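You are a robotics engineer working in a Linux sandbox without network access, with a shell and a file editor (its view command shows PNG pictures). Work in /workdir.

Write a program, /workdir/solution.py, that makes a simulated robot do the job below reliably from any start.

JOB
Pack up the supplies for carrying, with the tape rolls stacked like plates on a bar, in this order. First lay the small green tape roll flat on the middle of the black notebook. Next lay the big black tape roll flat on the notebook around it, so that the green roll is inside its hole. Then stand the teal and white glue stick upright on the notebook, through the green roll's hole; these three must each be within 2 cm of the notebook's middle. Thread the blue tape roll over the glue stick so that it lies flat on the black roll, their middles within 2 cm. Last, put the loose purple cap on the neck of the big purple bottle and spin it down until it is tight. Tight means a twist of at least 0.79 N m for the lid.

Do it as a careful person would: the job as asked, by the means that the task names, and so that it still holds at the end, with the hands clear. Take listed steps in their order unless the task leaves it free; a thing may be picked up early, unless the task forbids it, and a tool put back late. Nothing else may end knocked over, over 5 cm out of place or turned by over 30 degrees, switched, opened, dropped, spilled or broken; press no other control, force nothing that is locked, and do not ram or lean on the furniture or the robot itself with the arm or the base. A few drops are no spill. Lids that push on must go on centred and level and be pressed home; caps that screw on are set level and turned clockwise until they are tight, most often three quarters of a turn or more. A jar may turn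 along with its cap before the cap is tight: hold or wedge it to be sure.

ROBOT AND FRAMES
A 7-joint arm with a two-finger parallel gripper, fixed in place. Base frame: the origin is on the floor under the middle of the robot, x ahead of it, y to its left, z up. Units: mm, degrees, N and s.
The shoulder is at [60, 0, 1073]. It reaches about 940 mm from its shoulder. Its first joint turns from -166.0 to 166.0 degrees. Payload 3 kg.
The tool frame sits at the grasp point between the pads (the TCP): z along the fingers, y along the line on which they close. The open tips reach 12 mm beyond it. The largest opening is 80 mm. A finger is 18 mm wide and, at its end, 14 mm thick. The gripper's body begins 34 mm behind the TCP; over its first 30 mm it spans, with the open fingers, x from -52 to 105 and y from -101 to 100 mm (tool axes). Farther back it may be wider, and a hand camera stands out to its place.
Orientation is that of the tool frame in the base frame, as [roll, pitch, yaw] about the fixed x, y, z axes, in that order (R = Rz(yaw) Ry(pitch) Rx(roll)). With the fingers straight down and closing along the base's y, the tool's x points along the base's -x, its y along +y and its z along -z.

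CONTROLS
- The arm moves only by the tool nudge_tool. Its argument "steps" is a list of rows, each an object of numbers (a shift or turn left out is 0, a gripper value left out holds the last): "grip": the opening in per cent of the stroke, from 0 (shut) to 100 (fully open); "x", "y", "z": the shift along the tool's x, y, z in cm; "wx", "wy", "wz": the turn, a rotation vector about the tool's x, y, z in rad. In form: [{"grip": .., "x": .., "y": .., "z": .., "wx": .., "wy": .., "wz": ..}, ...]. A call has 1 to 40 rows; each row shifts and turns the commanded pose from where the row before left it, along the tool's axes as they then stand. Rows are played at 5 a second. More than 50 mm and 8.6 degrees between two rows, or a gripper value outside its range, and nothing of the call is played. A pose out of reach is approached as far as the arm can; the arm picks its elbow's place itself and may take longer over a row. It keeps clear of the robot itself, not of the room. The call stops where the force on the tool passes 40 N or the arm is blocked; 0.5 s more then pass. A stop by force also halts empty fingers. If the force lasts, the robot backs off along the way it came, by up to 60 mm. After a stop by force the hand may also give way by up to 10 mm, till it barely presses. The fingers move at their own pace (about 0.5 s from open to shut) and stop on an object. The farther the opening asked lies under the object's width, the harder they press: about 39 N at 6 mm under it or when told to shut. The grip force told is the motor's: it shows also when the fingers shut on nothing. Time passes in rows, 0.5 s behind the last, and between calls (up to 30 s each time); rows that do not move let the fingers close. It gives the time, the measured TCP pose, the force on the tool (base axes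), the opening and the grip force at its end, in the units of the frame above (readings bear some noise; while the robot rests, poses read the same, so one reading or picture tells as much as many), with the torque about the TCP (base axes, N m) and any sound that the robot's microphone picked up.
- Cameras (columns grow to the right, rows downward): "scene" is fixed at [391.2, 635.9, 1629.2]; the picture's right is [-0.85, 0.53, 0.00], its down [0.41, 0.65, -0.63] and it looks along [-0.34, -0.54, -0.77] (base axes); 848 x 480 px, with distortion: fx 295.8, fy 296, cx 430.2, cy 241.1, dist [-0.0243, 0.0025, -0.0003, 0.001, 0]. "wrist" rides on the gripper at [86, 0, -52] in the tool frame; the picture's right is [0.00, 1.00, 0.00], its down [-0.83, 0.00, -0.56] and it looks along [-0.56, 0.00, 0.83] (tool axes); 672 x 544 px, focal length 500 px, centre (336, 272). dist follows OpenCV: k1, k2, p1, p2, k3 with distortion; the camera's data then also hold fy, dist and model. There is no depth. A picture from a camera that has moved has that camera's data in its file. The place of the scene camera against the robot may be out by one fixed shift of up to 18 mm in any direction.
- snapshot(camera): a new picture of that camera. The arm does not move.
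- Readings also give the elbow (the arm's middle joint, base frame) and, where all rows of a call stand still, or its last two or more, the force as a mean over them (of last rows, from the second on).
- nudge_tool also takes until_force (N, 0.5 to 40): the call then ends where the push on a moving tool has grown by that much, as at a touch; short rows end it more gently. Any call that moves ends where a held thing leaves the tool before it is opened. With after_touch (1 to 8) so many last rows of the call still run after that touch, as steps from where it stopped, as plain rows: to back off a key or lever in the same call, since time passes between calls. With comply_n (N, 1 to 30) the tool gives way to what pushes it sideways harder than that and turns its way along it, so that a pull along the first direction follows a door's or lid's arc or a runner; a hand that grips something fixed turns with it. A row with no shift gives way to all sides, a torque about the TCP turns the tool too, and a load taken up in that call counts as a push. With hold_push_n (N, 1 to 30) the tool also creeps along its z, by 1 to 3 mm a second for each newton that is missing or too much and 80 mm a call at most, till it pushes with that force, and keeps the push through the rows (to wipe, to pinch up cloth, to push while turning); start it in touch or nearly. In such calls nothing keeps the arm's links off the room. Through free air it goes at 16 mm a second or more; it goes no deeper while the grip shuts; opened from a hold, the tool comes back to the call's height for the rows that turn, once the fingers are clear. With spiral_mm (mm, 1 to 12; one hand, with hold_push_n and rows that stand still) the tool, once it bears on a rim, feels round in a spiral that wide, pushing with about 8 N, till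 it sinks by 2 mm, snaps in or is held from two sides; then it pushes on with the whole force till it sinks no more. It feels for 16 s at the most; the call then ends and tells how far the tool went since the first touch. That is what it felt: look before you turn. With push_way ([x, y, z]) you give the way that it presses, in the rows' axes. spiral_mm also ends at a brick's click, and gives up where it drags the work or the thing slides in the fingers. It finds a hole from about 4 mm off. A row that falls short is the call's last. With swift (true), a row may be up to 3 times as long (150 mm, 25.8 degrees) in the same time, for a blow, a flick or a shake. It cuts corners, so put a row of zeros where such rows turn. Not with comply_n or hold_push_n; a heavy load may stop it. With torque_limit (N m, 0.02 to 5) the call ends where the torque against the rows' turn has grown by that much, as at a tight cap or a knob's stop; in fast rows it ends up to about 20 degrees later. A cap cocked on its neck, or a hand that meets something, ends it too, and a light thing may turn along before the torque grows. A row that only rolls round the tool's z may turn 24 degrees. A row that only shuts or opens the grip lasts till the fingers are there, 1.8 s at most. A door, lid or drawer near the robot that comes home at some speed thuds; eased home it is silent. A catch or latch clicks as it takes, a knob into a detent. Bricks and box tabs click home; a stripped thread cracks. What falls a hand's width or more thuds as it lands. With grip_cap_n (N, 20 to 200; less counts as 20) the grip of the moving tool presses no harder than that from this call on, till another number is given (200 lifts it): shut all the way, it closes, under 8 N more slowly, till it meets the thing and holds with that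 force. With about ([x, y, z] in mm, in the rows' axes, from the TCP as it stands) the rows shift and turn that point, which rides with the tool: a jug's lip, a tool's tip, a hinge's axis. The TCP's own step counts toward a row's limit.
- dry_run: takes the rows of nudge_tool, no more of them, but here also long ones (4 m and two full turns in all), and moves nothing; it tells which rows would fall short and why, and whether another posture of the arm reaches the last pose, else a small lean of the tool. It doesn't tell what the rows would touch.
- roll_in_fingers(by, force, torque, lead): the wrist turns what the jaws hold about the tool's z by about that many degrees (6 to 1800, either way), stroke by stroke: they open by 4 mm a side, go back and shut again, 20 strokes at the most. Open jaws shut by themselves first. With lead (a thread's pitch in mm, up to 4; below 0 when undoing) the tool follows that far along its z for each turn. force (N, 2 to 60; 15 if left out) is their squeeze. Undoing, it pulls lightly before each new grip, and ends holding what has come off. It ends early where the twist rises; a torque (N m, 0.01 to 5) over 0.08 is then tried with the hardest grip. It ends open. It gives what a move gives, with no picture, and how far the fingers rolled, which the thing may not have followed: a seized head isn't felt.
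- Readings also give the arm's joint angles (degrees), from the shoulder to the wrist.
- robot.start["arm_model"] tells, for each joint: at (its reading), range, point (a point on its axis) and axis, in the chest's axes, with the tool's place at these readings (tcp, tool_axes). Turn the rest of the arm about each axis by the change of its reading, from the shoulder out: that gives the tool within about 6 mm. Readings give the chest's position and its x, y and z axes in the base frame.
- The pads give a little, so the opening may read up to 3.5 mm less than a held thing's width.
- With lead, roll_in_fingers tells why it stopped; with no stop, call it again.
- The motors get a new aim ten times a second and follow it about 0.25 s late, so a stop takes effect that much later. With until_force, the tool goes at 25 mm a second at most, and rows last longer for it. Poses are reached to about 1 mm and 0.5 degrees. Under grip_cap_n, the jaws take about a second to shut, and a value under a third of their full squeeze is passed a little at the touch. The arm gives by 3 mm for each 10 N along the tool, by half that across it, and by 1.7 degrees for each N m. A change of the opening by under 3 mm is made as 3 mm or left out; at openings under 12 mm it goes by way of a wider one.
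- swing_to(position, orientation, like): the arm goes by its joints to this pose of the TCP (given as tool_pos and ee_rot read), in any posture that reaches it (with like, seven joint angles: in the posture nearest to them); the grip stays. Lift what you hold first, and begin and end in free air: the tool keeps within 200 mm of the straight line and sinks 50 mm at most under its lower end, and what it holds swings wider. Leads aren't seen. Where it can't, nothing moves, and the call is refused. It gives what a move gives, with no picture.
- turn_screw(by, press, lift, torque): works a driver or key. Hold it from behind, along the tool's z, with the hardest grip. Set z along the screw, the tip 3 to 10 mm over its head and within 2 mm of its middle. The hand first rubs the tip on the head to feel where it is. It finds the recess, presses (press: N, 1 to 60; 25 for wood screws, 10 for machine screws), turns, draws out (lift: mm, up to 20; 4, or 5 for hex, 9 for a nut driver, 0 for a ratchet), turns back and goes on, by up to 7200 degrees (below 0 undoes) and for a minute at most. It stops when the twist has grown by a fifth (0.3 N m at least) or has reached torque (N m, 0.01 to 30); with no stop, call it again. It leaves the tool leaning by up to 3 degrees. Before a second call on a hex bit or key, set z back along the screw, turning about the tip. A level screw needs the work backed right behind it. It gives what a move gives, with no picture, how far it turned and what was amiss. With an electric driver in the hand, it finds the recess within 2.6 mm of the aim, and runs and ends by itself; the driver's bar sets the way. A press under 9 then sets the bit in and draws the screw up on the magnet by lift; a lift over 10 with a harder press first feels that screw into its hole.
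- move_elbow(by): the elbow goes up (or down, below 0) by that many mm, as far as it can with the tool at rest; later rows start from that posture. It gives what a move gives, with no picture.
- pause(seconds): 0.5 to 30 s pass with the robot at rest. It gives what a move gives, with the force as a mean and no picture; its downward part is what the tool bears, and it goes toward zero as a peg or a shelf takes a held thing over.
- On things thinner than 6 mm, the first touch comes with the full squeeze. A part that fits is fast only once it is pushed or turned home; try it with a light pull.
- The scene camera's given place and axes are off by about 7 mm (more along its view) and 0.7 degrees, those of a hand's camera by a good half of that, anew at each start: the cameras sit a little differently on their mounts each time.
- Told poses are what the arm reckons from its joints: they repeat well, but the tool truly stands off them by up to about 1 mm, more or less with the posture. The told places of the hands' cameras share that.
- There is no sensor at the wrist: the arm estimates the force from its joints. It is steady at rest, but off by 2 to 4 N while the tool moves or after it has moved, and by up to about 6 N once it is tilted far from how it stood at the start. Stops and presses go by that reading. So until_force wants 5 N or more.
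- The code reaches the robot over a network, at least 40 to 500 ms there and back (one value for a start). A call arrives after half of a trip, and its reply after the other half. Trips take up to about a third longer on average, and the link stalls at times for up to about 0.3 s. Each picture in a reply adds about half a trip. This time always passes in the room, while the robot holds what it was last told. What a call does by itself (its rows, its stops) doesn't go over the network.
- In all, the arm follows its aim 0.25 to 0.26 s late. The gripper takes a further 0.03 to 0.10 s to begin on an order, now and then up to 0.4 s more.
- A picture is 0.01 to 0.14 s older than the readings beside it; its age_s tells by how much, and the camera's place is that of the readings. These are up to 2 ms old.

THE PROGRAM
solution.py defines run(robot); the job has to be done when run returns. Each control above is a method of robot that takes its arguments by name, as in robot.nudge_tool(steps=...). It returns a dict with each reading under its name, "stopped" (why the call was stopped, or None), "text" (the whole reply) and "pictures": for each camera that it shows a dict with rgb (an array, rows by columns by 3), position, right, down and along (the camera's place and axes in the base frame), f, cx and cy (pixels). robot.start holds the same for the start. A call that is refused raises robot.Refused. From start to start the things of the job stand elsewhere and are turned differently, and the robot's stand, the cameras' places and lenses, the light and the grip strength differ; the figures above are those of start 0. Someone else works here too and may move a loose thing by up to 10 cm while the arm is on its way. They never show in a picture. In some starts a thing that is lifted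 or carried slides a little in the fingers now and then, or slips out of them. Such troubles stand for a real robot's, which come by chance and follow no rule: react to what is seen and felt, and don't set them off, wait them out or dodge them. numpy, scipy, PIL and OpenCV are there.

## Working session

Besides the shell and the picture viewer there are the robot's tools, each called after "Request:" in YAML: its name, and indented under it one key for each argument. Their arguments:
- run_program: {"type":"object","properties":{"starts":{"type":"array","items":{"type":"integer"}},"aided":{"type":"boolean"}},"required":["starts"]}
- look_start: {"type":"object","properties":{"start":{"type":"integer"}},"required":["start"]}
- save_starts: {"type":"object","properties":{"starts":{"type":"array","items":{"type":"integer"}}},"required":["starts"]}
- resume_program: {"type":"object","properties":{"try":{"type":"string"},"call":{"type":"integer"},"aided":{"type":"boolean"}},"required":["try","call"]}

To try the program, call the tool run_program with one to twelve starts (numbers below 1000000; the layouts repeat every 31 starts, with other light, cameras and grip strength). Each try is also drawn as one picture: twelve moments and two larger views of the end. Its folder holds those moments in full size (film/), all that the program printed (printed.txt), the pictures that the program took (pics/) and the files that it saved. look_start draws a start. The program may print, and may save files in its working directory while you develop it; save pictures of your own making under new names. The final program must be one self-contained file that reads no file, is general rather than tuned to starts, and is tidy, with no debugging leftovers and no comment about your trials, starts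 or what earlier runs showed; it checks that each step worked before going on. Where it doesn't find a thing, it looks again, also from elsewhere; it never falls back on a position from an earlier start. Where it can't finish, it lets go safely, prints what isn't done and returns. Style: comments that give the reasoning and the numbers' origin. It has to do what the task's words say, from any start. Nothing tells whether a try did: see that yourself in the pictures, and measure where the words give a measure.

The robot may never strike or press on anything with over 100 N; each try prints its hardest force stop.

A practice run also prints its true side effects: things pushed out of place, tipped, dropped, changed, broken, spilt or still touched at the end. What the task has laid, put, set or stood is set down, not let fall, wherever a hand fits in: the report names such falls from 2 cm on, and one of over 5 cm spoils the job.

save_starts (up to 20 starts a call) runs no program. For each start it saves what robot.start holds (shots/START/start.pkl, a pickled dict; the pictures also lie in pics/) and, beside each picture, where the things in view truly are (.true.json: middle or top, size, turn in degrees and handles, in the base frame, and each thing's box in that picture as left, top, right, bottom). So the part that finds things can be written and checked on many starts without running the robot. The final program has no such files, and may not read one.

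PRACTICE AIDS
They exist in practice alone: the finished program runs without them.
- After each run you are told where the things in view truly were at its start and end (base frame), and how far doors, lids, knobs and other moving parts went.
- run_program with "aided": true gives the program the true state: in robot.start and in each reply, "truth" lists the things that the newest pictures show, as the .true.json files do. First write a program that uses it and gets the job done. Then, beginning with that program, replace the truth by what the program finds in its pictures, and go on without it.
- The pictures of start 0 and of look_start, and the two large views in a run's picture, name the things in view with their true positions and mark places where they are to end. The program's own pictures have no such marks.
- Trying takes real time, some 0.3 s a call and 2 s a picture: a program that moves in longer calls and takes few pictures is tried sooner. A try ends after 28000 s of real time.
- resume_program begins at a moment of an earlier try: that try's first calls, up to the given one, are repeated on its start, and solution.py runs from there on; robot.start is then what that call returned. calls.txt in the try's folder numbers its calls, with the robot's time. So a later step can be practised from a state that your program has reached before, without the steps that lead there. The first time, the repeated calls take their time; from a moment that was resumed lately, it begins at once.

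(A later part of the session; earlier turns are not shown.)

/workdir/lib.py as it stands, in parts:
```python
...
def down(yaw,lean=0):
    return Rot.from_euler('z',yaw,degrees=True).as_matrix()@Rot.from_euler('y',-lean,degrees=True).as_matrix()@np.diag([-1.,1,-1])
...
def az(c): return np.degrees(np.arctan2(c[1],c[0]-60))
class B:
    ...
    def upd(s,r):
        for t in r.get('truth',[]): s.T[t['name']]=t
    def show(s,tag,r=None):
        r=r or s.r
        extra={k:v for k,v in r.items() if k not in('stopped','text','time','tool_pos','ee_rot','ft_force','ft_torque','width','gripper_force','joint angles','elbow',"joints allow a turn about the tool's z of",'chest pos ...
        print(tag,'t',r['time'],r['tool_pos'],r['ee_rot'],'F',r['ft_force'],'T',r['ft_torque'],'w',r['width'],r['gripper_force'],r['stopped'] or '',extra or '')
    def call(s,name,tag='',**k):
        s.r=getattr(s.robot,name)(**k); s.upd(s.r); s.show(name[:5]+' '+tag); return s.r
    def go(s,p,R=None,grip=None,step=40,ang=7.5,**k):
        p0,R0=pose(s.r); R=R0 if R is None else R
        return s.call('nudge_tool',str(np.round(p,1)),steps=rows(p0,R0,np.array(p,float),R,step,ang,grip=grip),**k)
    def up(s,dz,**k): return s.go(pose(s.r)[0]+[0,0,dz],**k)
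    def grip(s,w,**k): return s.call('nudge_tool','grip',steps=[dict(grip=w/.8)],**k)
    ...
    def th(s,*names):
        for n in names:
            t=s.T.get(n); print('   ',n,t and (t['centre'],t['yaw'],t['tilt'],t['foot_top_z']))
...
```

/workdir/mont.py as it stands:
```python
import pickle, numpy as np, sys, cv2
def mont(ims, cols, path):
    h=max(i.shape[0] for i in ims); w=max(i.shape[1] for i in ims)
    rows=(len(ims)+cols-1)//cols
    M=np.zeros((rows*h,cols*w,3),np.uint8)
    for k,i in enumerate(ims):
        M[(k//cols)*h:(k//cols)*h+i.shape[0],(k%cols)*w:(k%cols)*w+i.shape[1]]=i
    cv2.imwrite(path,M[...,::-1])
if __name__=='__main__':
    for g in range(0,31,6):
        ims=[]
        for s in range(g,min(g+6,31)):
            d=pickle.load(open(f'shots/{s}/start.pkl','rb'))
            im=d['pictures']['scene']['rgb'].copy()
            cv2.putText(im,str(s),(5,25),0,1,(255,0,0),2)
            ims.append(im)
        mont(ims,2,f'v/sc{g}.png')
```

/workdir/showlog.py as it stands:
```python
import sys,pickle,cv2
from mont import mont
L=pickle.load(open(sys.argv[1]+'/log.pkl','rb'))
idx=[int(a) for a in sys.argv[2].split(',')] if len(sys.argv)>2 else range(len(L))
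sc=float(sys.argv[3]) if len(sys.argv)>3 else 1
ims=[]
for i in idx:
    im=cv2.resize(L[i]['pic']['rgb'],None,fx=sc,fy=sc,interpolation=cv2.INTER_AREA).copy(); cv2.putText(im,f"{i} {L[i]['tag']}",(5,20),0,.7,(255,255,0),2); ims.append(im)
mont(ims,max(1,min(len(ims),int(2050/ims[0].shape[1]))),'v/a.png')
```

Request:
resume_program:
  try: "runs/005_start6"
  call: 28
  aided: true

```text
start 6: the program ran to its end; ended at 112 s after 39 calls; force stops 0; side effects: laundry detergent/cap is still touched; picture: runs/006_start6/film.png
truly, at the start (base frame, mm): insulating tape middle [260.0, 397.0, 919.0], turned -143.0 degrees; notebook middle [509.0, 368.0, 916.0], turned 45.0 degrees; duct tape middle [808.0, 97.0, 934.0], turned 58.0 degrees; glue stick middle [473.0, 185.0, 958.0], turned 127.0 degrees; masking tape middle [605.0, 133.0, 922.0], turned -135.0 degrees; laundry detergent middle [363.0, 499.0, 1051.0], turned -150.0 degrees; lid middle [177.0, 573.0, 930.0], turned 45.0 degrees
truly, at the end (base frame, mm): insulating tape middle [260.0, 397.0, 919.0], turned -143.0 degrees; notebook middle [509.0, 368.0, 916.0], turned 45.0 degrees; duct tape middle [808.0, 97.0, 934.0], turned 58.0 degrees; glue stick middle [473.0, 185.0, 958.0], turned 127.0 degrees; masking tape middle [605.0, 133.0, 922.0], turned -135.0 degrees; laundry detergent middle [363.0, 499.0, 1051.0], turned 103.0 degrees; lid middle [363.0, 499.0, 1177.0], turned 26.0 degrees; tape measure middle [481.0, 608.0, 943.0], turned 115.0 degrees; pencil middle [622.0, 453.0, 914.0], turned 127.0 degrees; marker pen middle [665.0, 509.0, 919.0], turned 142.0 degrees
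truly, parts that move: tool drawer slides from 0 (shut) to 420 (open) mm: 0 at the start, 0 to 0 on the way, 0 at the end; tape drawer slides from 0 (shut) to 420 (open) mm: 0 at the start, 0 to 0 on the way, 0 at the end
0, 149.6] F [-0.6, -0.8, 12.5] T [-0.07, 0.09, 0.39] w 57.3 33.0  
    lid ([363.0, 499.0, 1177.0], 115.0, 0, [1157.0, 1197.0])
    laundry detergent ([363.0, 499.0, 1051.0], -169.0, 0, [910.0, 1193.0])
  cam in tool [ 86.03  -0.39 -52.3 ]
    lid ([363.0, 499.0, 1177.0], 115.0, 0, [1157.0, 1197.0])
    laundry detergent ([363.0, 499.0, 1051.0], -169.0, 0, [910.0, 1193.0])
nudge  t 92.6 [362.7, 498.8, 1168.4] [-180.0, 0.0, 149.6] F [-0.4, -1.0, 1.3] T [0.08, 0.0, 0.06] w 72.5 0.0  {'mean force': [-0.31, -0.72, 1.74]}
  cam in tool [ 85.95  -0.34 -52.4 ]
    lid ([363.0, 499.0, 1177.0], 115.0, 0, [1157.0, 1197.0])
    laundry detergent ([363.0, 499.0, 1051.0], -169.0, 0, [910.0, 1193.0])
nudge [ 363.   499.  1168.4] t 96.3 [363.5, 498.5, 1164.4] [179.6, 0.0, -121.9] F [0.1, 0.2, 1.9] T [-0.13, 0.08, -0.03] w 72.5 0.0  
nudge grip t 98.0 [363.4, 498.7, 1164.4] [179.6, 0.0, -122.0] F [0.1, 0.3, 0.8] T [-0.11, 0.07, -0.02] w 57.1 33.2  {'mean force': [-0.06, 0.31, 1.13]}
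nudge  t 99.8 [363.5, 499.1, 1164.3] [179.6, 0.1, -151.6] F [0.9, 2.3, 10.7] T [-0.2, 0.13, 0.21] w 57.1 33.0  
    lid ([363.0, 499.0, 1177.0], 85.0, 0, [1157.0, 1197.0])
    laundry detergent ([363.0, 499.0, 1051.0], 162.0, 0, [910.0, 1193.0])
nudge  t 101.6 [363.3, 498.4, 1164.3] [179.7, 0.1, 178.6] F [0.0, -1.6, 9.6] T [-0.19, 0.07, 0.33] w 57.1 33.3  
    lid ([363.0, 499.0, 1177.0], 56.0, 0, [1157.0, 1197.0])
    laundry detergent ([363.0, 499.0, 1051.0], 132.0, 0, [910.0, 1193.0])
nudge  t 103.4 [363.8, 498.9, 1164.3] [179.7, -0.2, 148.3] F [0.8, 1.9, 11.1] T [-0.15, -0.05, 0.33] w 57.1 33.0  
    lid ([363.0, 499.0, 1177.0], 25.0, 0, [1157.0, 1197.0])
    laundry detergent ([363.0, 499.0, 1051.0], 102.0, 0, [910.0, 1193.0])
  cam in tool [ 85.95  -0.16 -52.6 ]
    lid ([363.0, 499.0, 1177.0], 25.0, 0, [1157.0, 1197.0])
    laundry detergent ([363.0, 499.0, 1051.0], 102.0, 0, [910.0, 1193.0])
nudge  t 106.0 [363.8, 498.8, 1164.3] [179.7, -0.3, 148.3] F [-0.6, 1.2, 0.8] T [-0.14, 0.07, 0.1] w 72.0 0.1  {'mean force': [-0.51, 1.37, 0.68]}
  cam in tool [ 86.1   -0.07 -52.45]
    lid ([363.0, 499.0, 1177.0], 25.0, 0, [1157.0, 1197.0])
    laundry detergent ([363.0, 499.0, 1051.0], 102.0, 0, [910.0, 1193.0])
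nudge [ 363.   499.  1164.3] t 109.9 [362.9, 498.2, 1162.7] [180.0, -0.2, -121.3] F [-0.4, -2.3, 5.5] T [0.01, 0.03, 0.03] w 72.0 0.1  
nudge grip t 111.6 [362.9, 498.5, 1162.6] [-179.9, 0.0, -121.2] F [1.4, 0.6, 4.6] T [0.09, 0.09, 0.0] w 57.1 33.1  {'mean force': [1.24, -0.08, 4.55]}
```

```bash
cd /workdir; grep -v "cam in" runs/006_start6/printed.txt | head -70 | cut -c1-220 | sed 's/laundry detergent/B/' | awk '/^    /{printf "%s",$0;next}{printf "\n%s",$0}' | tr -s ' ' | cut -c1-270;  python3 showlog.py runs/006_start6 0,1,2,3 0.7
```

```text
pause t 49.7 [362.9, 499.5, 1239.4] [179.9, -0.1, -121.0] F [0.9, 0.4, 1.7] T [-0.14, 0.05, 0.06] w 57.3 32.8 {'mean force': [0.73, 0.48, 1.79]}
nudge [ 363. 499. 1205.] t 50.7 [363.2, 499.4, 1205.3] [179.8, 0.1, -121.5] F [0.1, 0.4, 1.1] T [-0.08, 0.17, 0.1] w 57.3 32.5 
nudge [ 363. 499. 1160.] t 55.0 [363.7, 499.7, 1179.2] [-179.6, 0.1, -121.5] F [-0.2, 0.4, 1.7] T [-0.08, 0.09, 0.04] w 57.3 32.8 stopped in row 15: the force on the tool changed by as much as was asked; the commanded p lid ([363.0, 499.0, 1179.0], 25.0, 0, [1159.0, 120
pause t 56.8 [363.7, 499.7, 1179.2] [-179.6, 0.1, -121.4] F [2.1, 1.4, 2.1] T [-0.29, -0.22, 0.07] w 57.3 33.1 {'mean force': [1.4, 0.83, 1.77]}
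nudge t 58.6 [363.6, 499.7, 1179.1] [-179.6, 0.2, -121.4] F [3.0, 2.2, 10.3] T [-0.3, -0.14, 0.07] w 57.3 33.2 {'mean force': [2.94, 2.0, 9.24]} lid ([363.0, 499.0, 1179.0], 25.0, 0, [1159.0, 1200.0]) B ([363.0, 499.0, 1051.0], -150.0, 0, [910.0, 1193.0])
time: 58.6
tool_pos: [363.6, 499.7, 1179.1]
ee_rot: [-179.6, 0.2, -121.4]
ft_force: [3.0, 2.2, 10.3]
mean force: [2.94, 2.0, 9.24]
ft_torque: [-0.3, -0.14, 0.07]
width: 57.3
gripper_force: 33.2
joint angles: [-3.7, 68.1, 113.1, 92.4, -66.1, 110.4, 38.9]
elbow: [346.0, 57.0, 1221.0]
joints allow a turn about the tool's z of: [110.0, -250.0]
chest position: [0.2, -0.2, 1073.1]
chest axes: [[1.0, 0.0, 0.0], [0.0, 1.0, 0.0001], [0.0, -0.0001, 1.0]]
nudge t 60.4 [363.8, 499.5, 1178.8] [-179.7, 0.3, -151.3] F [3.5, 3.0, 10.3] T [-0.54, -0.21, 0.16] w 57.3 33.5 lid ([363.0, 499.0, 1179.0], -5.0, 0, [1159.0, 1199.0]) B ([363.0, 499.0, 1051.0], -150.0, 0, [910.0, 1193.0])
nudge t 62.2 [363.9, 499.0, 1178.6] [-179.7, 0.3, 178.9] F [3.5, 1.2, 7.2] T [-0.29, 0.12, 0.06] w 57.3 33.1 lid ([363.0, 499.0, 1179.0], -35.0, 0, [1159.0, 1199.0]) B ([363.0, 499.0, 1052.0], -150.0, 0, [910.0, 1193.0])
nudge t 64.1 [363.6, 498.6, 1178.3] [-179.8, 0.0, 148.6] F [1.5, 0.7, 8.7] T [-0.27, -0.24, 0.01] w 57.3 33.1 lid ([363.0, 499.0, 1179.0], -65.0, 0, [1158.0, 1199.0]) B ([363.0, 499.0, 1052.0], -150.0, 0, [910.0, 1193.0]) lid ([362.0, 499.0, 1179.0], -65.0, 0, [1159.0, 
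nudge t 66.2 [363.9, 498.9, 1178.2] [-179.7, -0.1, 148.6] F [0.0, 0.6, 1.4] T [-0.13, -0.1, 0.11] w 72.2 0.0 {'mean force': [0.25, 0.35, 1.51]} lid ([363.0, 499.0, 1178.0], -65.0, 0, [1158.0, 1198.0]) B ([363.0, 499.0, 1051.0], -150.0, 0, [910.0, 1193.0])
nudge [ 363. 499. 1178.2] t 70.1 [361.7, 499.2, 1174.6] [-179.8, 0.6, -121.1] F [-1.3, -1.1, 1.3] T [0.1, -0.03, 0.01] w 72.2 0.2 
nudge grip t 71.8 [362.2, 499.3, 1174.6] [-180.0, 0.5, -121.3] F [-1.1, -2.6, 1.8] T [0.22, 0.03, 0.06] w 56.9 32.9 {'mean force': [-0.98, -1.93, 1.89]}
nudge t 73.6 [362.0, 499.1, 1174.2] [179.7, 0.6, -151.2] F [0.0, -2.1, 10.7] T [-0.01, -0.05, 0.06] w 56.9 33.0 lid ([363.0, 500.0, 1178.0], -96.0, 0, [1158.0, 1198.0]) B ([363.0, 500.0, 1051.0], -150.0, 0, [910.0, 1193.0])
nudge t 75.4 [361.9, 499.7, 1173.7] [179.6, 0.6, 179.1] F [-0.6, 0.0, 9.4] T [-0.2, -0.15, 0.08] w 56.9 33.7 lid ([363.0, 500.0, 1178.0], -125.0, 0, [1158.0, 1198.0]) B ([363.0, 500.0, 1051.0], -150.0, 0, [910.0, 1193.0])
nudge t 77.3 [362.1, 500.2, 1173.5] [179.5, 0.4, 148.7] F [0.9, 5.6, 12.0] T [-0.51, 0.07, 0.1] w 56.9 32.7 lid ([363.0, 500.0, 1177.0], -156.0, 0, [1157.0, 1198.0]) B ([363.0, 500.0, 1051.0], -150.0, 0, [910.0, 1193.0]) lid ([363.0, 500.0, 1177.0], -156.0, 0, [1157.0, 
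nudge t 79.4 [362.0, 500.1, 1173.8] [179.6, 0.4, 148.7] F [-1.1, 1.3, 0.1] T [-0.27, -0.05, 0.05] w 71.8 0.1 {'mean force': [-1.24, 1.59, 0.16]} lid ([363.0, 500.0, 1177.0], -156.0, 0, [1157.0, 1197.0]) B ([363.0, 500.0, 1051.0], -150.0, 0, [910.0, 1193.0])
nudge [ 363. 499. 1173.8] t 83.3 [363.5, 498.5, 1169.1] [179.9, 0.0, -121.0] F [0.3, -0.4, 0.7] T [0.11, 0.14, 0.06] w 71.8 0.1 
nudge grip t 85.2 [363.0, 498.9, 1169.0] [179.9, 0.0, -121.1] F [-1.0, -0.1, 0.8] T [0.07, 0.02, 0.02] w 57.3 32.9 {'mean force': [-0.76, -0.08, 0.81]}
nudge t 87.1 [362.8, 498.9, 1168.9] [179.9, 0.1, -150.9] F [2.1, 3.4, 9.1] T [-0.14, 0.09, 0.0] w 57.3 32.9 lid ([363.0, 499.0, 1177.0], 174.0, 0, [1157.0, 1197.0]) B ([363.0, 499.0, 1052.0], -150.0, 0, [910.0, 1193.0])
nudge t 88.9 [362.7, 499.4, 1168.6] [179.9, 0.0, 179.2] F [-1.3, 0.6, 9.5] T [-0.06, 0.12, 0.08] w 57.3 33.5 lid ([363.0, 499.0, 1177.0], 144.0, 0, [1157.0, 1197.0]) B ([363.0, 500.0, 1051.0], -150.0, 0, [910.0, 1193.0])
nudge t 90.7 [362.8, 498.8, 1168.5] [-180.0, 0.0, 149.6] F [-0.6, -0.8, 12.5] T [-0.07, 0.09, 0.39] w 57.3 33.0 lid ([363.0, 499.0, 1177.0], 115.0, 0, [1157.0, 1197.0]) B ([363.0, 499.0, 1051.0], -169.0, 0, [910.0, 1193.0]) lid ([363.0, 499.0, 1177.0], 115.0, 0, [1157.0
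nudge t 92.6 [362.7, 498.8, 1168.4] [-180.0, 0.0, 149.6] F [-0.4, -1.0, 1.3] T [0.08, 0.0, 0.06] w 72.5 0.0 {'mean force': [-0.31, -0.72, 1.74]} lid ([363.0, 499.0, 1177.0], 115.0, 0, [1157.0, 1197.0]) B ([363.0, 499.0, 1051.0], -169.0, 0, [910.0, 1193.0])
nudge [ 363. 499. 1168.4] t 96.3 [363.5, 498.5, 1164.4] [179.6, 0.0, -121.9] F [0.1, 0.2, 1.9] T [-0.13, 0.08, -0.03] w 72.5 0.0 
nudge grip t 98.0 [363.4, 498.7, 1164.4] [179.6, 0.0, -122.0] F [0.1, 0.3, 0.8] T [-0.11, 0.07, -0.02] w 57.1 33.2 {'mean force': [-0.06, 0.31, 1.13]}
```

View /workdir/v/a.png

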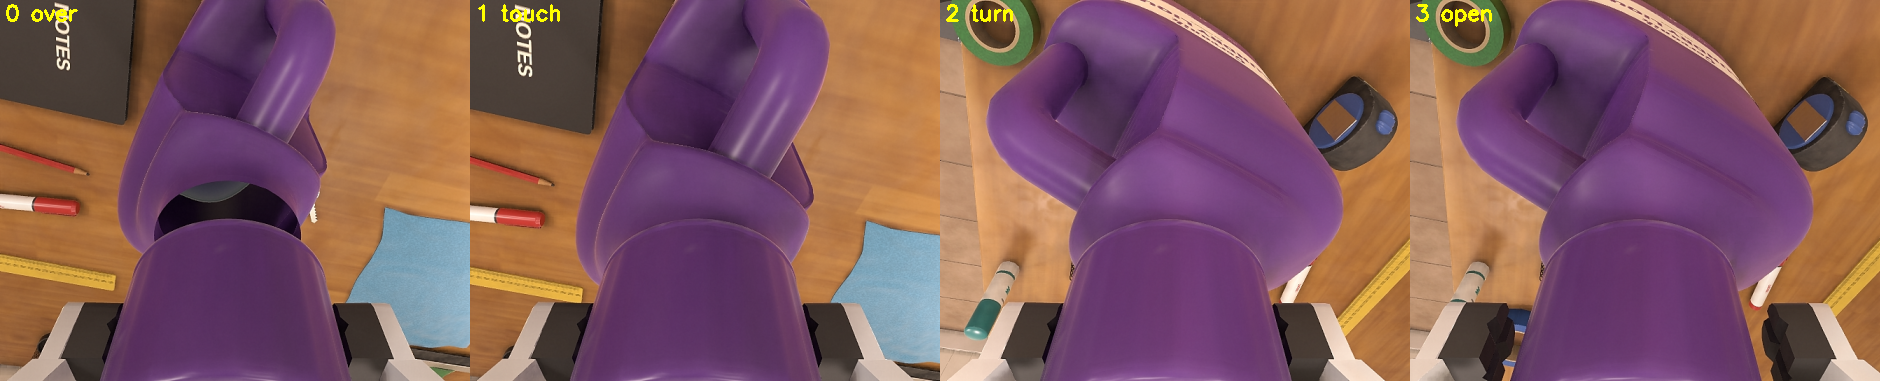

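```bash
cd /workdir; cat > solution.py <<'E'
import sys; sys.path.insert(0,'/workdir')
from lib import *
def run(robot):
    b=B(robot); N='laundry detergent'
    c=np.array(b.T[N]['centre']); a=az(c)
    l=np.array(b.T['lid']['centre']); 
    b.go([l[0],l[1],1260],down(az(l)+0)); b.go([l[0],l[1],960],down(az(l)));b.go([l[0],l[1],930],down(az(l)),step=10)
    b.grip(0); b.go([l[0],l[1],1240]); b.go([c[0],c[1],1205],down(a+60)); 
    b.go([c[0],c[1],1160],step=2,until_force=6)
    for i in range(2):
        b.call('nudge_tool',steps=[dict(wz=np.radians(20))]*6,hold_push_n=8); b.th('lid',N)
        b.call('nudge_tool',steps=[dict(grip=90)])
        b.call('nudge_tool',steps=[dict(wz=np.radians(-20))]*6); b.grip(0)
    b.th('lid',N)
    print(b.r['text'])
E
```

```text
(no output)
```

Request:
run_program:
  starts: [6]
  aided: true

```text
start 6: the program ran to its end; ended at 30 s after 15 calls; force stops 0; side effects: laundry detergent/cap is still touched; picture: runs/007_start6/film.png
truly, at the start (base frame, mm): insulating tape middle [260.0, 397.0, 919.0], turned -143.0 degrees; notebook middle [509.0, 368.0, 916.0], turned 45.0 degrees; duct tape middle [808.0, 97.0, 934.0], turned 58.0 degrees; glue stick middle [473.0, 185.0, 958.0], turned 127.0 degrees; masking tape middle [605.0, 133.0, 922.0], turned -135.0 degrees; laundry detergent middle [363.0, 499.0, 1051.0], turned -150.0 degrees; lid middle [177.0, 573.0, 930.0], turned 45.0 degrees
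truly, at the end (base frame, mm): insulating tape middle [260.0, 397.0, 919.0], turned -143.0 degrees; notebook middle [509.0, 368.0, 916.0], turned 45.0 degrees; duct tape middle [808.0, 97.0, 934.0], turned 58.0 degrees; glue stick middle [473.0, 185.0, 958.0], turned 127.0 degrees; masking tape middle [605.0, 133.0, 922.0], turned -135.0 degrees; laundry detergent middle [364.0, 499.0, 1051.0], turned -151.0 degrees; lid middle [364.0, 499.0, 1178.0], turned -155.0 degrees; tape measure middle [481.0, 608.0, 943.0], turned 115.0 degrees; pencil middle [622.0, 453.0, 914.0], turned 127.0 degrees; marker pen middle [665.0, 509.0, 919.0], turned 142.0 degrees
truly, parts that move: tool drawer slides from 0 (shut) to 420 (open) mm: 0 at the start, 0 to 0 on the way, 0 at the end; tape drawer slides from 0 (shut) to 420 (open) mm: 0 at the start, 0 to 0 on the way, 0 at the end
 F [-0.4, 0.4, 1.2] T [0.0, 0.04, 0.07] w 57.3 32.7  
nudge [ 363.  499. 1205.] t 13.4 [361.8, 498.9, 1214.3] [-179.5, 0.2, -61.4] F [-6.6, -0.1, 20.5] T [-0.2, -0.07, -0.08] w 57.3 32.7  
nudge [ 363.  499. 1160.] t 15.0 [363.2, 498.8, 1213.3] [-179.6, 0.4, -61.4] F [1.0, 0.0, 0.5] T [0.06, 0.12, 0.02] w 57.3 33.3 stopped in row 4: the force on the tool changed by as much as was asked; the commanded pose now lies on the row's line, as far along as the tool got {'stopped in row 4': "the force on the tool changed by as much as was asked; the commanded pose now lies on the row's line, as far along as the tool got"}
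nudge  t 17.2 [363.4, 499.3, 1199.7] [179.8, 0.0, 178.7] F [-0.2, -0.5, 1.4] T [0.04, 0.08, 0.08] w 57.3 32.9  
    lid ([363.0, 499.0, 1200.0], -35.0, 1, [1179.0, 1220.0])
    laundry detergent ([364.0, 499.0, 1051.0], -151.0, 0, [910.0, 1193.0])
nudge  t 18.5 [363.2, 499.5, 1199.5] [179.8, 0.0, 178.9] F [0.0, -0.2, 1.2] T [0.01, 0.1, 0.09] w 72.2 0.1  {'mean force': [0.13, -0.36, 1.08]}
nudge  t 20.5 [363.4, 499.4, 1199.4] [179.9, 0.2, -60.8] F [0.3, 1.0, 0.6] T [-0.14, 0.14, 0.01] w 72.2 0.1  
nudge grip t 22.2 [363.5, 499.3, 1199.5] [180.0, 0.2, -61.1] F [0.7, -0.2, 0.9] T [-0.03, 0.21, 0.07] w 56.3 33.3  {'mean force': [0.7, 0.1, 0.67]}
nudge  t 24.4 [364.0, 499.1, 1198.2] [-179.9, 0.2, 178.6] F [1.7, -1.7, 8.7] T [-0.29, 0.0, 0.06] w 56.3 32.7  
    lid ([363.0, 499.0, 1178.0], -155.0, 0, [1158.0, 1198.0])
    laundry detergent ([363.0, 499.0, 1052.0], -151.0, 0, [910.0, 1193.0])
nudge  t 26.1 [364.1, 499.0, 1198.1] [-179.9, 0.2, 178.6] F [-0.3, 0.4, 1.8] T [-0.11, -0.06, 0.06] w 72.2 0.1  {'mean force': [-0.11, 0.41, 1.71]}
nudge  t 28.1 [363.4, 499.4, 1194.7] [179.9, 0.1, -60.9] F [0.3, 0.8, 0.4] T [-0.07, 0.02, 0.08] w 72.2 0.0  
nudge grip t 30.0 [363.4, 499.4, 1194.8] [179.9, 0.1, -61.4] F [1.0, 0.1, 0.7] T [-0.03, 0.05, 0.06] w 57.1 32.9  {'mean force': [0.73, 0.32, 0.72]}
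    lid ([364.0, 499.0, 1178.0], -155.0, 0, [1158.0, 1198.0])
    laundry detergent ([364.0, 499.0, 1051.0], -151.0, 0, [910.0, 1193.0])
time: 30.0
tool_pos: [363.4, 499.4, 1194.8]
ee_rot: [179.9, 0.1, -61.4]
ft_force: [1.0, 0.1, 0.7]
mean force: [0.73, 0.32, 0.72]
ft_torque: [-0.03, 0.05, 0.06]
width: 57.1
gripper_force: 32.9
joint angles: [50.2, 4.0, 8.8, 95.4, -0.4, 80.7, -59.6]
elbow: [116.8, 87.9, 1382.9]
joints allow a turn about the tool's z of: [170.0, -150.0]
chest position: [0.2, -0.1, 1073.1]
chest axes: [[1.0, 0.0, 0.0], [0.0, 1.0, 0.0], [0.0, 0.0, 1.0]]
```

```bash
cd /workdir; sed -i "s/        print(tag,'t',r\['time'\],r\['tool_pos'\],r\['ee_rot'\],'F',r\['ft_force'\],'T',r\['ft_torque'\],'w',r\['width'\],r\['gripper_force'\],r\['stopped'\] or '',extra or '')/        print(tag,'t',r['time'],r['tool_pos'],r['ee_rot'],'F',r['ft_force'],'T',r['ft_torque'],'w',r['width'],r['gripper_force'],(r['stopped'] or '')[:90],{k:v for k,v in extra.items() if not k.startswith('stopped')} or '')/" lib.py
cat >> lib.py <<'E'
    def rel(s):
        l=s.T['lid'];d=s.T['laundry detergent']; print('    lid',l['centre'],l['tilt'],'B',d['centre'],d['yaw'],d['tilt'],'rel',(d['yaw']-l['yaw'])%360)
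E
cat > solution.py <<'E'
import sys; sys.path.insert(0,'/workdir')
from lib import *
def run(robot):
    b=B(robot); N='laundry detergent'
    c=np.array(b.T[N]['centre']); a=az(c)
    l=np.array(b.T['lid']['centre']); 
    b.go([l[0],l[1],1260],down(az(l)+0)); b.go([l[0],l[1],960],down(az(l)));b.go([l[0],l[1],928],down(az(l)),step=10)
    b.grip(0); b.go([l[0],l[1],1240]); b.go([c[0],c[1],1240],down(a+60)); 
    b.go([c[0],c[1],1160],step=3,until_force=6); b.rel()
    for i in range(2):
        b.call('nudge_tool',steps=[dict(wz=np.radians(19))]*6,hold_push_n=8); b.rel()
        b.call('nudge_tool',steps=[dict(grip=90)])
        b.go([c[0],c[1],1176],down(a+80),ang=8.5); b.grip(0)
    b.rel()
    b.call('nudge_tool',steps=[{}]*5,hold_push_n=5)
    for i in range(8):
        b.call('nudge_tool',steps=[dict(wz=np.radians(2))]*2,hold_push_n=5); b.rel()
    for F in (10,20,30):
        b.call('nudge_tool',steps=[{}]*8,hold_push_n=F)
        for i in range(3):
            b.call('nudge_tool',steps=[dict(wz=np.radians(2))]*4,hold_push_n=F); b.rel()
    b.up(15,step=3); b.call('pause',seconds=1);b.rel(); b.up(15,step=3); b.call('pause',seconds=1); b.rel()
E
```

```text
(no output)
```

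Request:
run_program:
  starts: [6]
  aided: true

```text
start 6: the program ran to its end; ended at 78 s after 40 calls; force stops 0; side effects: laundry detergent/cap is still touched; picture: runs/008_start6/film.png
truly, at the start (base frame, mm): insulating tape middle [260.0, 397.0, 919.0], turned -143.0 degrees; notebook middle [509.0, 368.0, 916.0], turned 45.0 degrees; duct tape middle [808.0, 97.0, 934.0], turned 58.0 degrees; glue stick middle [473.0, 185.0, 958.0], turned 127.0 degrees; masking tape middle [605.0, 133.0, 922.0], turned -135.0 degrees; laundry detergent middle [363.0, 499.0, 1051.0], turned -150.0 degrees; lid middle [177.0, 573.0, 930.0], turned 45.0 degrees
truly, at the end (base frame, mm): insulating tape middle [260.0, 397.0, 919.0], turned -143.0 degrees; notebook middle [509.0, 368.0, 916.0], turned 45.0 degrees; duct tape middle [808.0, 97.0, 934.0], turned 58.0 degrees; glue stick middle [473.0, 185.0, 958.0], turned 127.0 degrees; masking tape middle [605.0, 133.0, 922.0], turned -135.0 degrees; laundry detergent middle [361.0, 499.0, 1066.0], turned 132.0 degrees; lid middle [361.0, 500.0, 1192.0], turned 114.0 degrees; tape measure middle [481.0, 608.0, 943.0], turned 115.0 degrees; pencil middle [622.0, 453.0, 914.0], turned 127.0 degrees; marker pen middle [665.0, 509.0, 919.0], turned 142.0 degrees
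truly, parts that move: tool drawer slides from 0 (shut) to 420 (open) mm: 0 at the start, 0 to 0 on the way, 0 at the end; tape drawer slides from 0 (shut) to 420 (open) mm: 0 at the start, 0 to 0 on the way, 0 at the end
1, -88.7] F [-0.2, -1.7, 9.6] T [0.03, 0.29, 0.33] w 56.5 33.3  
    lid [362.0, 498.0, 1177.0] 0 B [362.0, 498.0, 1051.0] -176.0 0 rel 14.0
nudge  t 56.4 [361.8, 499.1, 1171.7] [-180.0, 0.0, -96.6] F [-1.4, -0.4, 11.8] T [-0.02, 0.27, 0.42] w 56.5 32.4  
    lid [362.0, 499.0, 1177.0] 0 B [362.0, 499.0, 1051.0] 177.0 0 rel 15.0
nudge  t 58.8 [361.8, 499.1, 1171.6] [-179.9, 0.1, -96.7] F [-0.4, -1.6, 19.9] T [0.07, 0.14, 0.35] w 56.5 32.9  {'mean force': [-0.93, -1.09, 19.04]}
nudge  t 60.4 [361.9, 499.2, 1171.6] [-179.9, 0.1, -104.6] F [-1.4, -0.2, 19.2] T [-0.21, -0.02, 0.47] w 56.5 33.1  
    lid [362.0, 499.0, 1177.0] 0 B [362.0, 499.0, 1051.0] 170.0 0 rel 16.0
nudge  t 62.0 [361.9, 499.1, 1171.6] [-179.8, 0.1, -112.5] F [-2.9, -0.3, 19.3] T [0.04, 0.05, 0.59] w 56.5 33.0  
    lid [361.0, 499.0, 1177.0] 0 B [361.0, 499.0, 1051.0] 163.0 0 rel 17.0
nudge  t 63.6 [362.0, 498.8, 1171.5] [-179.8, 0.2, -120.5] F [1.3, 0.2, 21.3] T [-0.01, 0.28, 0.58] w 56.5 33.3  
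    lid [362.0, 498.0, 1177.0] 0 B [362.0, 498.0, 1051.0] 155.0 0 rel 17.0
nudge  t 66.0 [362.0, 498.9, 1171.4] [180.0, 0.4, -120.6] F [1.0, -1.7, 29.6] T [0.02, 0.35, 0.53] w 56.5 33.0  {'mean force': [0.93, -1.5, 29.04]}
nudge  t 67.7 [361.8, 499.1, 1171.3] [-179.8, 0.8, -128.4] F [1.1, 1.8, 29.2] T [-0.15, 0.21, 0.69] w 56.5 32.8  
    lid [361.0, 499.0, 1177.0] 0 B [361.0, 499.0, 1051.0] 148.0 0 rel 17.0
nudge  t 69.3 [361.8, 499.3, 1171.0] [-179.8, 0.7, -136.2] F [0.4, -0.8, 31.5] T [-0.14, -0.01, 0.75] w 56.5 33.0  
    lid [361.0, 499.0, 1177.0] 0 B [361.0, 499.0, 1051.0] 141.0 0 rel 18.0
nudge  t 70.9 [361.9, 499.3, 1171.0] [-179.8, 0.7, -144.4] F [0.0, 1.4, 31.3] T [-0.22, -0.06, 0.78] w 56.5 33.4  
    lid [361.0, 499.0, 1177.0] 0 B [361.0, 499.0, 1051.0] 133.0 0 rel 18.0
nudge [ 361.9  499.3 1186. ] t 72.7 [361.9, 499.2, 1171.0] [-179.8, 0.4, -144.9] F [-0.6, 0.8, 3.8] T [0.23, -0.3, 0.39] w 56.5 32.8  
pause  t 74.5 [361.9, 499.1, 1171.0] [-179.9, 0.2, -145.0] F [-0.7, 0.8, 2.7] T [0.24, -0.2, 0.36] w 56.5 33.5  {'mean force': [-0.56, 1.11, 3.45]}
    lid [361.0, 499.0, 1177.0] 0 B [361.0, 499.0, 1051.0] 132.0 0 rel 18.0
nudge [ 361.9  499.1 1186. ] t 76.3 [362.0, 499.6, 1186.1] [-179.6, -0.2, -145.3] F [-0.6, 0.7, -16.6] T [-0.06, -0.18, 0.02] w 56.5 32.9  
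pause  t 78.1 [362.1, 499.7, 1186.0] [-179.6, -0.1, -145.3] F [-1.2, -0.1, -16.2] T [-0.01, -0.2, 0.04] w 56.5 33.2  {'mean force': [-1.22, -0.27, -16.33]}
    lid [361.0, 500.0, 1192.0] 0 B [361.0, 499.0, 1066.0] 132.0 0 rel 18.0
```

```bash
cd /workdir; cat > pr.sh <<'E'
#!/bin/bash
# compact print of the newest (or given) run
d=${1:-$(ls -d runs/*/ | tail -1)}
grep -v "cam in" $d/printed.txt | awk '/^    /{printf "%s",$0;next}{printf "\n%s",$0}' | tr -s ' ' | sed 's/\.0\b//g; s/, /,/g; s/nudge //'| cut -c1-${2:-230}
E
chmod +x pr.sh; ./pr.sh
```

```text
[ 177. 573. 1260.] t 2.9 [176.9,572.7,1260.9] [179.9,0.2,-101.3] F [-0.5,-0.6,1.1] T [-0.09,-0.06,0.07] w 80 0 
[177. 573. 960.] t 5.3 [177.4,572.9,959.7] [179.9,0,-101.6] F [1.1,-0.6,-0.5] T [0.03,0.01,0.15] w 80 0.1 
[177. 573. 928.] t 6.9 [177.2,572.5,928.2] [179.9,0,-101.6] F [-0.5,-0.2,0.3] T [-0.01,-0.06,0.12] w 80 0.1 
grip t 8.6 [177.2,572.5,928.2] [179.9,0,-101.6] F [-0.4,-0.2,-0.1] T [-0.02,-0.05,0.13] w 57.3 33 {'mean force': [-0.45,-0.13,0.24]}
[ 177. 573. 1240.] t 11 [175.4,573.8,1239.4] [-180,-0.2,-101.5] F [-0.7,-0.6,-0.9] T [0.06,-0.07,0.12] w 57.3 33 
[ 363. 499. 1240.] t 13.2 [362.9,498.3,1241.8] [-179.9,0,-62] F [-0.3,0.2,1.6] T [-0.1,-0.03,-0.05] w 57.3 32.8 
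[ 363. 499. 1160.] t 18.9 [363.8,498.8,1177.7] [180,0,-61.6] F [2.1,1.1,1] T [0.09,0.23,0] w 57.3 33.1 stopped in row 24: the force on the tool changed by as much as was asked; the commanded po lid [363,499,1179] 0 B [363,499,1051
t 21.1 [363.4,499.1,1176.7] [179.7,0,-175.4] F [1.1,1.1,8.3] T [-0.14,0.27,0.13] w 57.3 33 lid [363,499,1178] 0 B [363,499,1051] -150 0 rel 239
t 22.5 [363.4,499.1,1176.5] [179.7,0,-175.4] F [0.6,0.2,0.9] T [-0.03,0.19,0.15] w 72.2 0.1 {'mean force': [0.81,0.27,1.18]}
[ 363. 499. 1176.] t 26.5 [363.1,498.7,1173.1] [179.9,-0.2,-41.4] F [0.3,-0.5,0.9] T [-0.02,0.12,-0.08] w 72.2 0.1 
grip t 28.2 [363.3,498.9,1173.1] [179.9,-0.2,-41.4] F [-0.3,-1,0.6] T [0.04,0.04,-0.07] w 57.5 33 {'mean force': [0.02,-0.63,0.73]}
t 30.4 [363.8,498.8,1172] [179.9,0,-155.3] F [3,-0.9,8.5] T [0.14,0.27,0.11] w 57.5 32.4 lid [363,499,1177] 0 B [363,499,1051] -150 0 rel 353
t 32 [363.8,498.8,1172] [179.8,0,-155.3] F [0.6,-0.2,2.1] T [-0.02,0.11,0.08] w 71.4 0 {'mean force': [0.69,-0.19,2.08]}
[ 363. 499. 1176.] t 35.7 [363,499,1172] [180,-0.3,-41.1] F [-1.5,-0.2,1.7] T [0.03,-0.17,0.02] w 71.4 0 
grip t 37.6 [363,499.1,1172] [-180,-0.4,-41.3] F [1.2,1,1] T [0.01,-0.16,0.04] w 56.5 33.4 {'mean force': [0.19,0.58,1.41]} lid [363,499,1177] 0 B [363,499,1051] -150 0 rel 353
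t 39.4 [363,499,1172] [180,-0.3,-41.3] F [-0.8,-0.2,4.9] T [-0.01,-0.13,0.03] w 56.5 32.7 {'mean force': [-0.52,0.02,4.38]}
t 40.6 [363,499.1,1172] [-180,-0.3,-45.3] F [4.5,0.2,3.8] T [0.01,0.18,0.06] w 56.5 33.5 lid [363,499,1177] 0 B [363,499,1051] -150 0 rel 357
t 41.8 [363,499.1,1171.9] [-180,-0.3,-49.3] F [2.6,-0.3,4.1] T [0,-0.09,0.09] w 56.5 33.3 lid [363,499,1177] 0 B [363,499,1051] -150 0 rel 1
t 43 [363.1,499.1,1171.9] [-180,-0.3,-53.2] F [2,1.1,5.4] T [-0.09,0.03,0.17] w 56.5 33.2 lid [363,499,1177] 0 B [363,499,1051] -150 0 rel 5
t 44.2 [363.1,499,1171.8] [-180,-0.3,-57.3] F [3.3,-2,4.6] T [0.07,0.14,0.25] w 56.5 33.4 lid [363,499,1177] 0 B [363,499,1051] -150 0 rel 9
t 45.5 [363,498.6,1171.8] [179.9,-0.3,-60.8] F [2.2,-0.1,6.9] T [-0.2,0.14,0.32] w 56.5 33 lid [363,498,1177] 0 B [363,498,1051] -151 0 rel 11
t 46.7 [362.5,498.4,1171.7] [179.9,-0.3,-64.6] F [1.1,-0.5,5.2] T [-0.18,0.15,0.42] w 56.5 33 lid [362,498,1177] 0 B [362,498,1051] -154 0 rel 12
t 47.9 [362,498.7,1171.7] [179.9,-0.3,-68.9] F [-0.2,-1.6,3.2] T [-0.1,0.09,0.33] w 56.5 33.1 lid [362,498,1177] 0 B [362,498,1051] -158 0 rel 12
t 49.1 [361.9,498.4,1171.7] [179.9,-0.3,-73.1] F [0.2,0.1,4.5] T [-0.29,0.35,0.35] w 56.5 32.9 lid [362,498,1177] 0 B [362,498,1051] -162 0 rel 12
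t 51.5 [361.9,498.4,1171.6] [180,-0.3,-73.1] F [-1.5,0.6,9.6] T [-0.36,0.32,0.29] w 56.5 33.3 {'mean force': [-1.23,0.53,9.17]}
t 53.1 [361.8,498.5,1171.6] [180,-0.2,-80.7] F [-1.3,-3.2,10.6] T [-0.03,0.07,0.34] w 56.5 32.8 lid [362,498,1177] 0 B [362,498,1051] -168 0 rel 14
t 54.8 [362,498,1171.8] [-180,-0.1,-88.7] F [-0.2,-1.7,9.6] T [0.03,0.29,0.33] w 56.5 33.3 lid [362,498,1177] 0 B [362,498,1051] -176 0 rel 14
t 56.4 [361.8,499.1,1171.7] [-180,0,-96.6] F [-1.4,-0.4,11.8] T [-0.02,0.27,0.42] w 56.5 32.4 lid [362,499,1177] 0 B [362,499,1051] 177 0 rel 15
t 58.8 [361.8,499.1,1171.6] [-179.9,0.1,-96.7] F [-0.4,-1.6,19.9] T [0.07,0.14,0.35] w 56.5 32.9 {'mean force': [-0.93,-1.09,19.04]}
t 60.4 [361.9,499.2,1171.6] [-179.9,0.1,-104.6] F [-1.4,-0.2,19.2] T [-0.21,-0.02,0.47] w 56.5 33.1 lid [362,499,1177] 0 B [362,499,1051] 170 0 rel 16
t 62 [361.9,499.1,1171.6] [-179.8,0.1,-112.5] F [-2.9,-0.3,19.3] T [0.04,0.05,0.59] w 56.5 33 lid [361,499,1177] 0 B [361,499,1051] 163 0 rel 17
t 63.6 [362,498.8,1171.5] [-179.8,0.2,-120.5] F [1.3,0.2,21.3] T [-0.01,0.28,0.58] w 56.5 33.3 lid [362,498,1177] 0 B [362,498,1051] 155 0 rel 17
t 66 [362,498.9,1171.4] [180,0.4,-120.6] F [1,-1.7,29.6] T [0.02,0.35,0.53] w 56.5 33 {'mean force': [0.93,-1.5,29.04]}
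t 67.7 [361.8,499.1,1171.3] [-179.8,0.8,-128.4] F [1.1,1.8,29.2] T [-0.15,0.21,0.69] w 56.5 32.8 lid [361,499,1177] 0 B [361,499,1051] 148 0 rel 17
t 69.3 [361.8,499.3,1171] [-179.8,0.7,-136.2] F [0.4,-0.8,31.5] T [-0.14,-0.01,0.75] w 56.5 33 lid [361,499,1177] 0 B [361,499,1051] 141 0 rel 18
t 70.9 [361.9,499.3,1171] [-179.8,0.7,-144.4] F [0,1.4,31.3] T [-0.22,-0.06,0.78] w 56.5 33.4 lid [361,499,1177] 0 B [361,499,1051] 133 0 rel 18
[ 361.9 499.3 1186. ] t 72.7 [361.9,499.2,1171] [-179.8,0.4,-144.9] F [-0.6,0.8,3.8] T [0.23,-0.3,0.39] w 56.5 32.8 
pause t 74.5 [361.9,499.1,1171] [-179.9,0.2,-145] F [-0.7,0.8,2.7] T [0.24,-0.2,0.36] w 56.5 33.5 {'mean force': [-0.56,1.11,3.45]} lid [361,499,1177] 0 B [361,499,1051] 132 0 rel 18
[ 361.9 499.1 1186. ] t 76.3 [362,499.6,1186.1] [-179.6,-0.2,-145.3] F [-0.6,0.7,-16.6] T [-0.06,-0.18,0.02] w 56.5 32.9 
pause t 78.1 [362.1,499.7,1186] [-179.6,-0.1,-145.3] F [-1.2,-0.1,-16.2] T [-0.01,-0.2,0.04] w 56.5 33.2 {'mean force': [-1.22,-0.27,-16.33]} lid [361,500,1192] 0 B [361,499,1066] 132 0 rel 18
```

```bash
cd /workdir; sed -n 12,17p runs/008_start6/calls.txt; cat > solution.py <<'E'
import sys; sys.path.insert(0,'/workdir')
from lib import *
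def run(robot):
    b=B(robot); N='laundry detergent'
    b.call('pause',seconds=.5); b.rel()
    b.call('roll_in_fingers',by=120,force=40,torque=1.0,lead=3); b.rel(); print(b.r['text'])
    b.up(60); b.rel()
E
```

```text
12 30.4 s nudge_tool
13 32.0 s nudge_tool
14 35.7 s nudge_tool
15 37.6 s nudge_tool
16 39.4 s nudge_tool
17 40.6 s nudge_tool
```

Request:
resume_program:
  try: "runs/008_start6"
  call: 15
  aided: true

```text
start 6: the program ran to its end; ended at 48 s after 3 calls; force stops 0; side effects: none; picture: runs/009_start6/film.png
truly, at the start (base frame, mm): insulating tape middle [260.0, 397.0, 919.0], turned -143.0 degrees; notebook middle [509.0, 368.0, 916.0], turned 45.0 degrees; duct tape middle [808.0, 97.0, 934.0], turned 58.0 degrees; glue stick middle [473.0, 185.0, 958.0], turned 127.0 degrees; masking tape middle [605.0, 133.0, 922.0], turned -135.0 degrees; laundry detergent middle [363.0, 499.0, 1051.0], turned -150.0 degrees; lid middle [177.0, 573.0, 930.0], turned 45.0 degrees
truly, at the end (base frame, mm): insulating tape middle [260.0, 397.0, 919.0], turned -143.0 degrees; notebook middle [509.0, 368.0, 916.0], turned 45.0 degrees; duct tape middle [808.0, 97.0, 934.0], turned 58.0 degrees; glue stick middle [473.0, 185.0, 958.0], turned 127.0 degrees; masking tape middle [605.0, 133.0, 922.0], turned -135.0 degrees; laundry detergent middle [361.0, 500.0, 1051.0], turned 110.0 degrees; lid middle [361.0, 500.0, 1177.0], turned 97.0 degrees; tape measure middle [481.0, 608.0, 943.0], turned 115.0 degrees; door key middle [369.0, 697.0, 911.0], turned 75.0 degrees; pencil middle [622.0, 453.0, 914.0], turned 127.0 degrees; marker pen middle [665.0, 509.0, 919.0], turned 142.0 degrees
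truly, parts that move: tool drawer slides from 0 (shut) to 420 (open) mm: 0 at the start, 0 to 0 on the way, 0 at the end; tape drawer slides from 0 (shut) to 420 (open) mm: 0 at the start, 0 to 0 on the way, 0 at the end
pause  t 38.9 [362.8, 498.8, 1171.9] [-180.0, -0.4, -41.4] F [1.5, 1.0, 1.2] T [0.0, -0.14, 0.04] w 56.5 33.3  {'mean force': [1.31, 0.94, 1.22]}
    lid [363.0, 499.0, 1177.0] 0 B [363.0, 499.0, 1051.0] -150.0 0 rel 353.0
roll_  t 46.3 [362.0, 499.4, 1172.3] [-179.5, 0.3, -161.2] F [0.4, -0.3, 0.7] T [-0.05, 0.13, 0.13] w 71.4 0.1  {'mean force': [0.49, -0.21, 0.49], 'fingers rolled': 120.0, 'strokes': 2}
    lid [361.0, 500.0, 1177.0] 0 B [361.0, 500.0, 1051.0] 110.0 0 rel 13.0
time: 46.3
tool_pos: [362.0, 499.4, 1172.3]
ee_rot: [-179.5, 0.3, -161.2]
ft_force: [0.4, -0.3, 0.7]
mean force: [0.49, -0.21, 0.49]
ft_torque: [-0.05, 0.13, 0.13]
width: 71.4
gripper_force: 0.1
joint angles: [50.6, 3.8, 8.7, 98.8, -1.2, 77.5, 40.8]
elbow: [115.0, 86.9, 1382.8]
chest position: [0.2, -0.1, 1073.1]
chest axes: [[1.0, 0.0, 0.0], [0.0, 1.0, 0.0], [0.0, 0.0, 1.0]]
fingers rolled: 120.0
strokes: 2
nudge [ 362.   499.4 1232.3] t 47.5 [361.8, 499.0, 1233.2] [-179.5, 0.3, -161.2] F [0.7, 1.2, 0.8] T [-0.21, 0.03, 0.11] w 71.4 0.0  
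    lid [361.0, 500.0, 1177.0] 0 B [361.0, 500.0, 1051.0] 110.0 0 rel 13.0
```

```bash
cd /workdir; cat > solution.py <<'E'
import sys; sys.path.insert(0,'/workdir')
from lib import *
def run(robot):
    b=B(robot); N='laundry detergent'
    b.call('nudge_tool',steps=[dict(wz=np.radians(-15))]*2); b.rel()
    b.call('nudge_tool',steps=[{}]*12,hold_push_n=30)
    b.call('nudge_tool',steps=[dict(wz=np.radians(23.9))]*3,hold_push_n=30); b.rel()
    b.call('pause',seconds=.5)
    # how far does the push go in plain rows?
    for i in range(5):
        b.call('nudge_tool',steps=[dict(z=.08)]); 
        if b.r['stopped']: break
    b.call('nudge_tool',steps=[dict(wz=np.radians(2))]*4); b.rel()
    b.call('nudge_tool',steps=[dict(wz=np.radians(2))]*4); b.rel()
E
```

```text
(no output)
```

Request:
resume_program:
  try: "runs/008_start6"
  call: 15
  aided: true

```text
start 6: the program ran to its end; ended at 53 s after 11 calls; force stops 0; side effects: laundry detergent/cap is still touched; picture: runs/010_start6/film.png
truly, at the start (base frame, mm): insulating tape middle [260.0, 397.0, 919.0], turned -143.0 degrees; notebook middle [509.0, 368.0, 916.0], turned 45.0 degrees; duct tape middle [808.0, 97.0, 934.0], turned 58.0 degrees; glue stick middle [473.0, 185.0, 958.0], turned 127.0 degrees; masking tape middle [605.0, 133.0, 922.0], turned -135.0 degrees; laundry detergent middle [363.0, 499.0, 1051.0], turned -150.0 degrees; lid middle [177.0, 573.0, 930.0], turned 45.0 degrees
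truly, at the end (base frame, mm): insulating tape middle [260.0, 397.0, 919.0], turned -143.0 degrees; notebook middle [509.0, 368.0, 916.0], turned 45.0 degrees; duct tape middle [808.0, 97.0, 934.0], turned 58.0 degrees; glue stick middle [473.0, 185.0, 958.0], turned 127.0 degrees; masking tape middle [605.0, 133.0, 922.0], turned -135.0 degrees; laundry detergent middle [362.0, 499.0, 1051.0], turned -178.0 degrees; lid middle [362.0, 499.0, 1177.0], turned 161.0 degrees; tape measure middle [481.0, 608.0, 943.0], turned 115.0 degrees; pencil middle [622.0, 453.0, 914.0], turned 127.0 degrees; marker pen middle [665.0, 509.0, 919.0], turned 142.0 degrees
nudge  t 38.8 [362.7, 498.7, 1172.2] [179.9, -0.4, -11.3] F [1.1, -1.2, 0.8] T [0.17, 0.18, 0.18] w 56.5 33.3  
    lid [363.0, 499.0, 1177.0] 0 B [363.0, 499.0, 1051.0] -150.0 0 rel 323.0
nudge  t 42.0 [362.8, 498.6, 1172.1] [-179.7, -0.6, -11.3] F [-0.5, -1.7, 29.9] T [-0.14, 0.13, 0.18] w 56.3 32.6  {'mean force': [-0.14, -1.66, 26.5]}
nudge  t 43.7 [361.3, 499.4, 1171.2] [-179.3, 0.2, -82.1] F [-0.4, -1.0, 27.7] T [0.08, 0.05, 0.47] w 56.5 33.1  
    lid [361.0, 499.0, 1177.0] 0 B [361.0, 499.0, 1051.0] -164.0 0 rel 19.0
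pause  t 45.0 [361.3, 499.5, 1171.2] [-179.4, 0.3, -82.1] F [-1.1, -1.1, 28.2] T [0.11, 0.04, 0.35] w 56.5 33.4  {'mean force': [-1.05, -1.19, 28.63]}
nudge  t 46.0 [361.3, 499.5, 1171.1] [-179.4, 0.2, -82.2] F [-2.3, -1.3, 31.1] T [0.1, 0.09, 0.41] w 56.5 32.7  
nudge  t 47.0 [361.3, 499.5, 1171.1] [-179.4, 0.3, -82.3] F [-1.9, -1.2, 30.9] T [0.09, 0.13, 0.41] w 56.5 33.2  
nudge  t 48.0 [361.3, 499.5, 1171.1] [-179.4, 0.3, -82.3] F [-2.1, -1.3, 32.2] T [0.11, 0.09, 0.34] w 56.5 32.9  
nudge  t 49.0 [361.3, 499.5, 1171.0] [-179.4, 0.3, -82.2] F [-2.0, -1.4, 34.4] T [0.1, 0.15, 0.46] w 56.5 33.4  
nudge  t 50.0 [361.3, 499.5, 1171.0] [-179.4, 0.4, -82.2] F [-2.3, -1.5, 36.2] T [0.1, 0.14, 0.42] w 56.5 32.8  
nudge  t 51.7 [361.9, 499.8, 1170.6] [-179.3, 0.5, -89.8] F [0.3, -0.3, 33.3] T [-0.1, 0.21, 0.71] w 56.5 32.6  
    lid [362.0, 499.0, 1177.0] 0 B [362.0, 499.0, 1051.0] -171.0 0 rel 20.0
nudge  t 53.3 [362.0, 499.9, 1170.3] [-179.3, 0.6, -97.7] F [-1.5, 0.3, 34.5] T [-0.23, 0.01, 0.74] w 56.5 32.8  
    lid [362.0, 499.0, 1177.0] 0 B [362.0, 499.0, 1051.0] -178.0 0 rel 21.0
```

```bash
cd /workdir; cat >> lib.py <<'E'
    def fine(s,n=8):
        v=[]
        for i in range(n):
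            s.r=s.robot.nudge_tool(steps=[dict(wz=np.radians(-1.37))]); s.upd(s.r)
            v.append((s.T['laundry detergent']['yaw']-s.T['lid']['yaw'])%360)
        print('FINE',np.mean(v),v,s.r['ft_force'],s.r['ft_torque'])
E
cat > solution.py <<'E'
import sys; sys.path.insert(0,'/workdir')
from lib import *
def run(robot):
    b=B(robot); N='laundry detergent'
    b.call('nudge_tool',steps=[dict(wz=np.radians(-15))]*2); b.rel()
    b.call('nudge_tool',steps=[{}]*12,hold_push_n=30)
    b.call('nudge_tool',steps=[dict(z=.15)]); 
    b.call('nudge_tool',steps=[dict(wz=np.radians(25.7),z=.03)]*3,swift=True); b.rel()
    b.call('nudge_tool',steps=[dict(z=-.5)]*2);b.call('nudge_tool',steps=[dict(z=-.2)]*2)
    b.fine()
E
```

```text
(no output)
```

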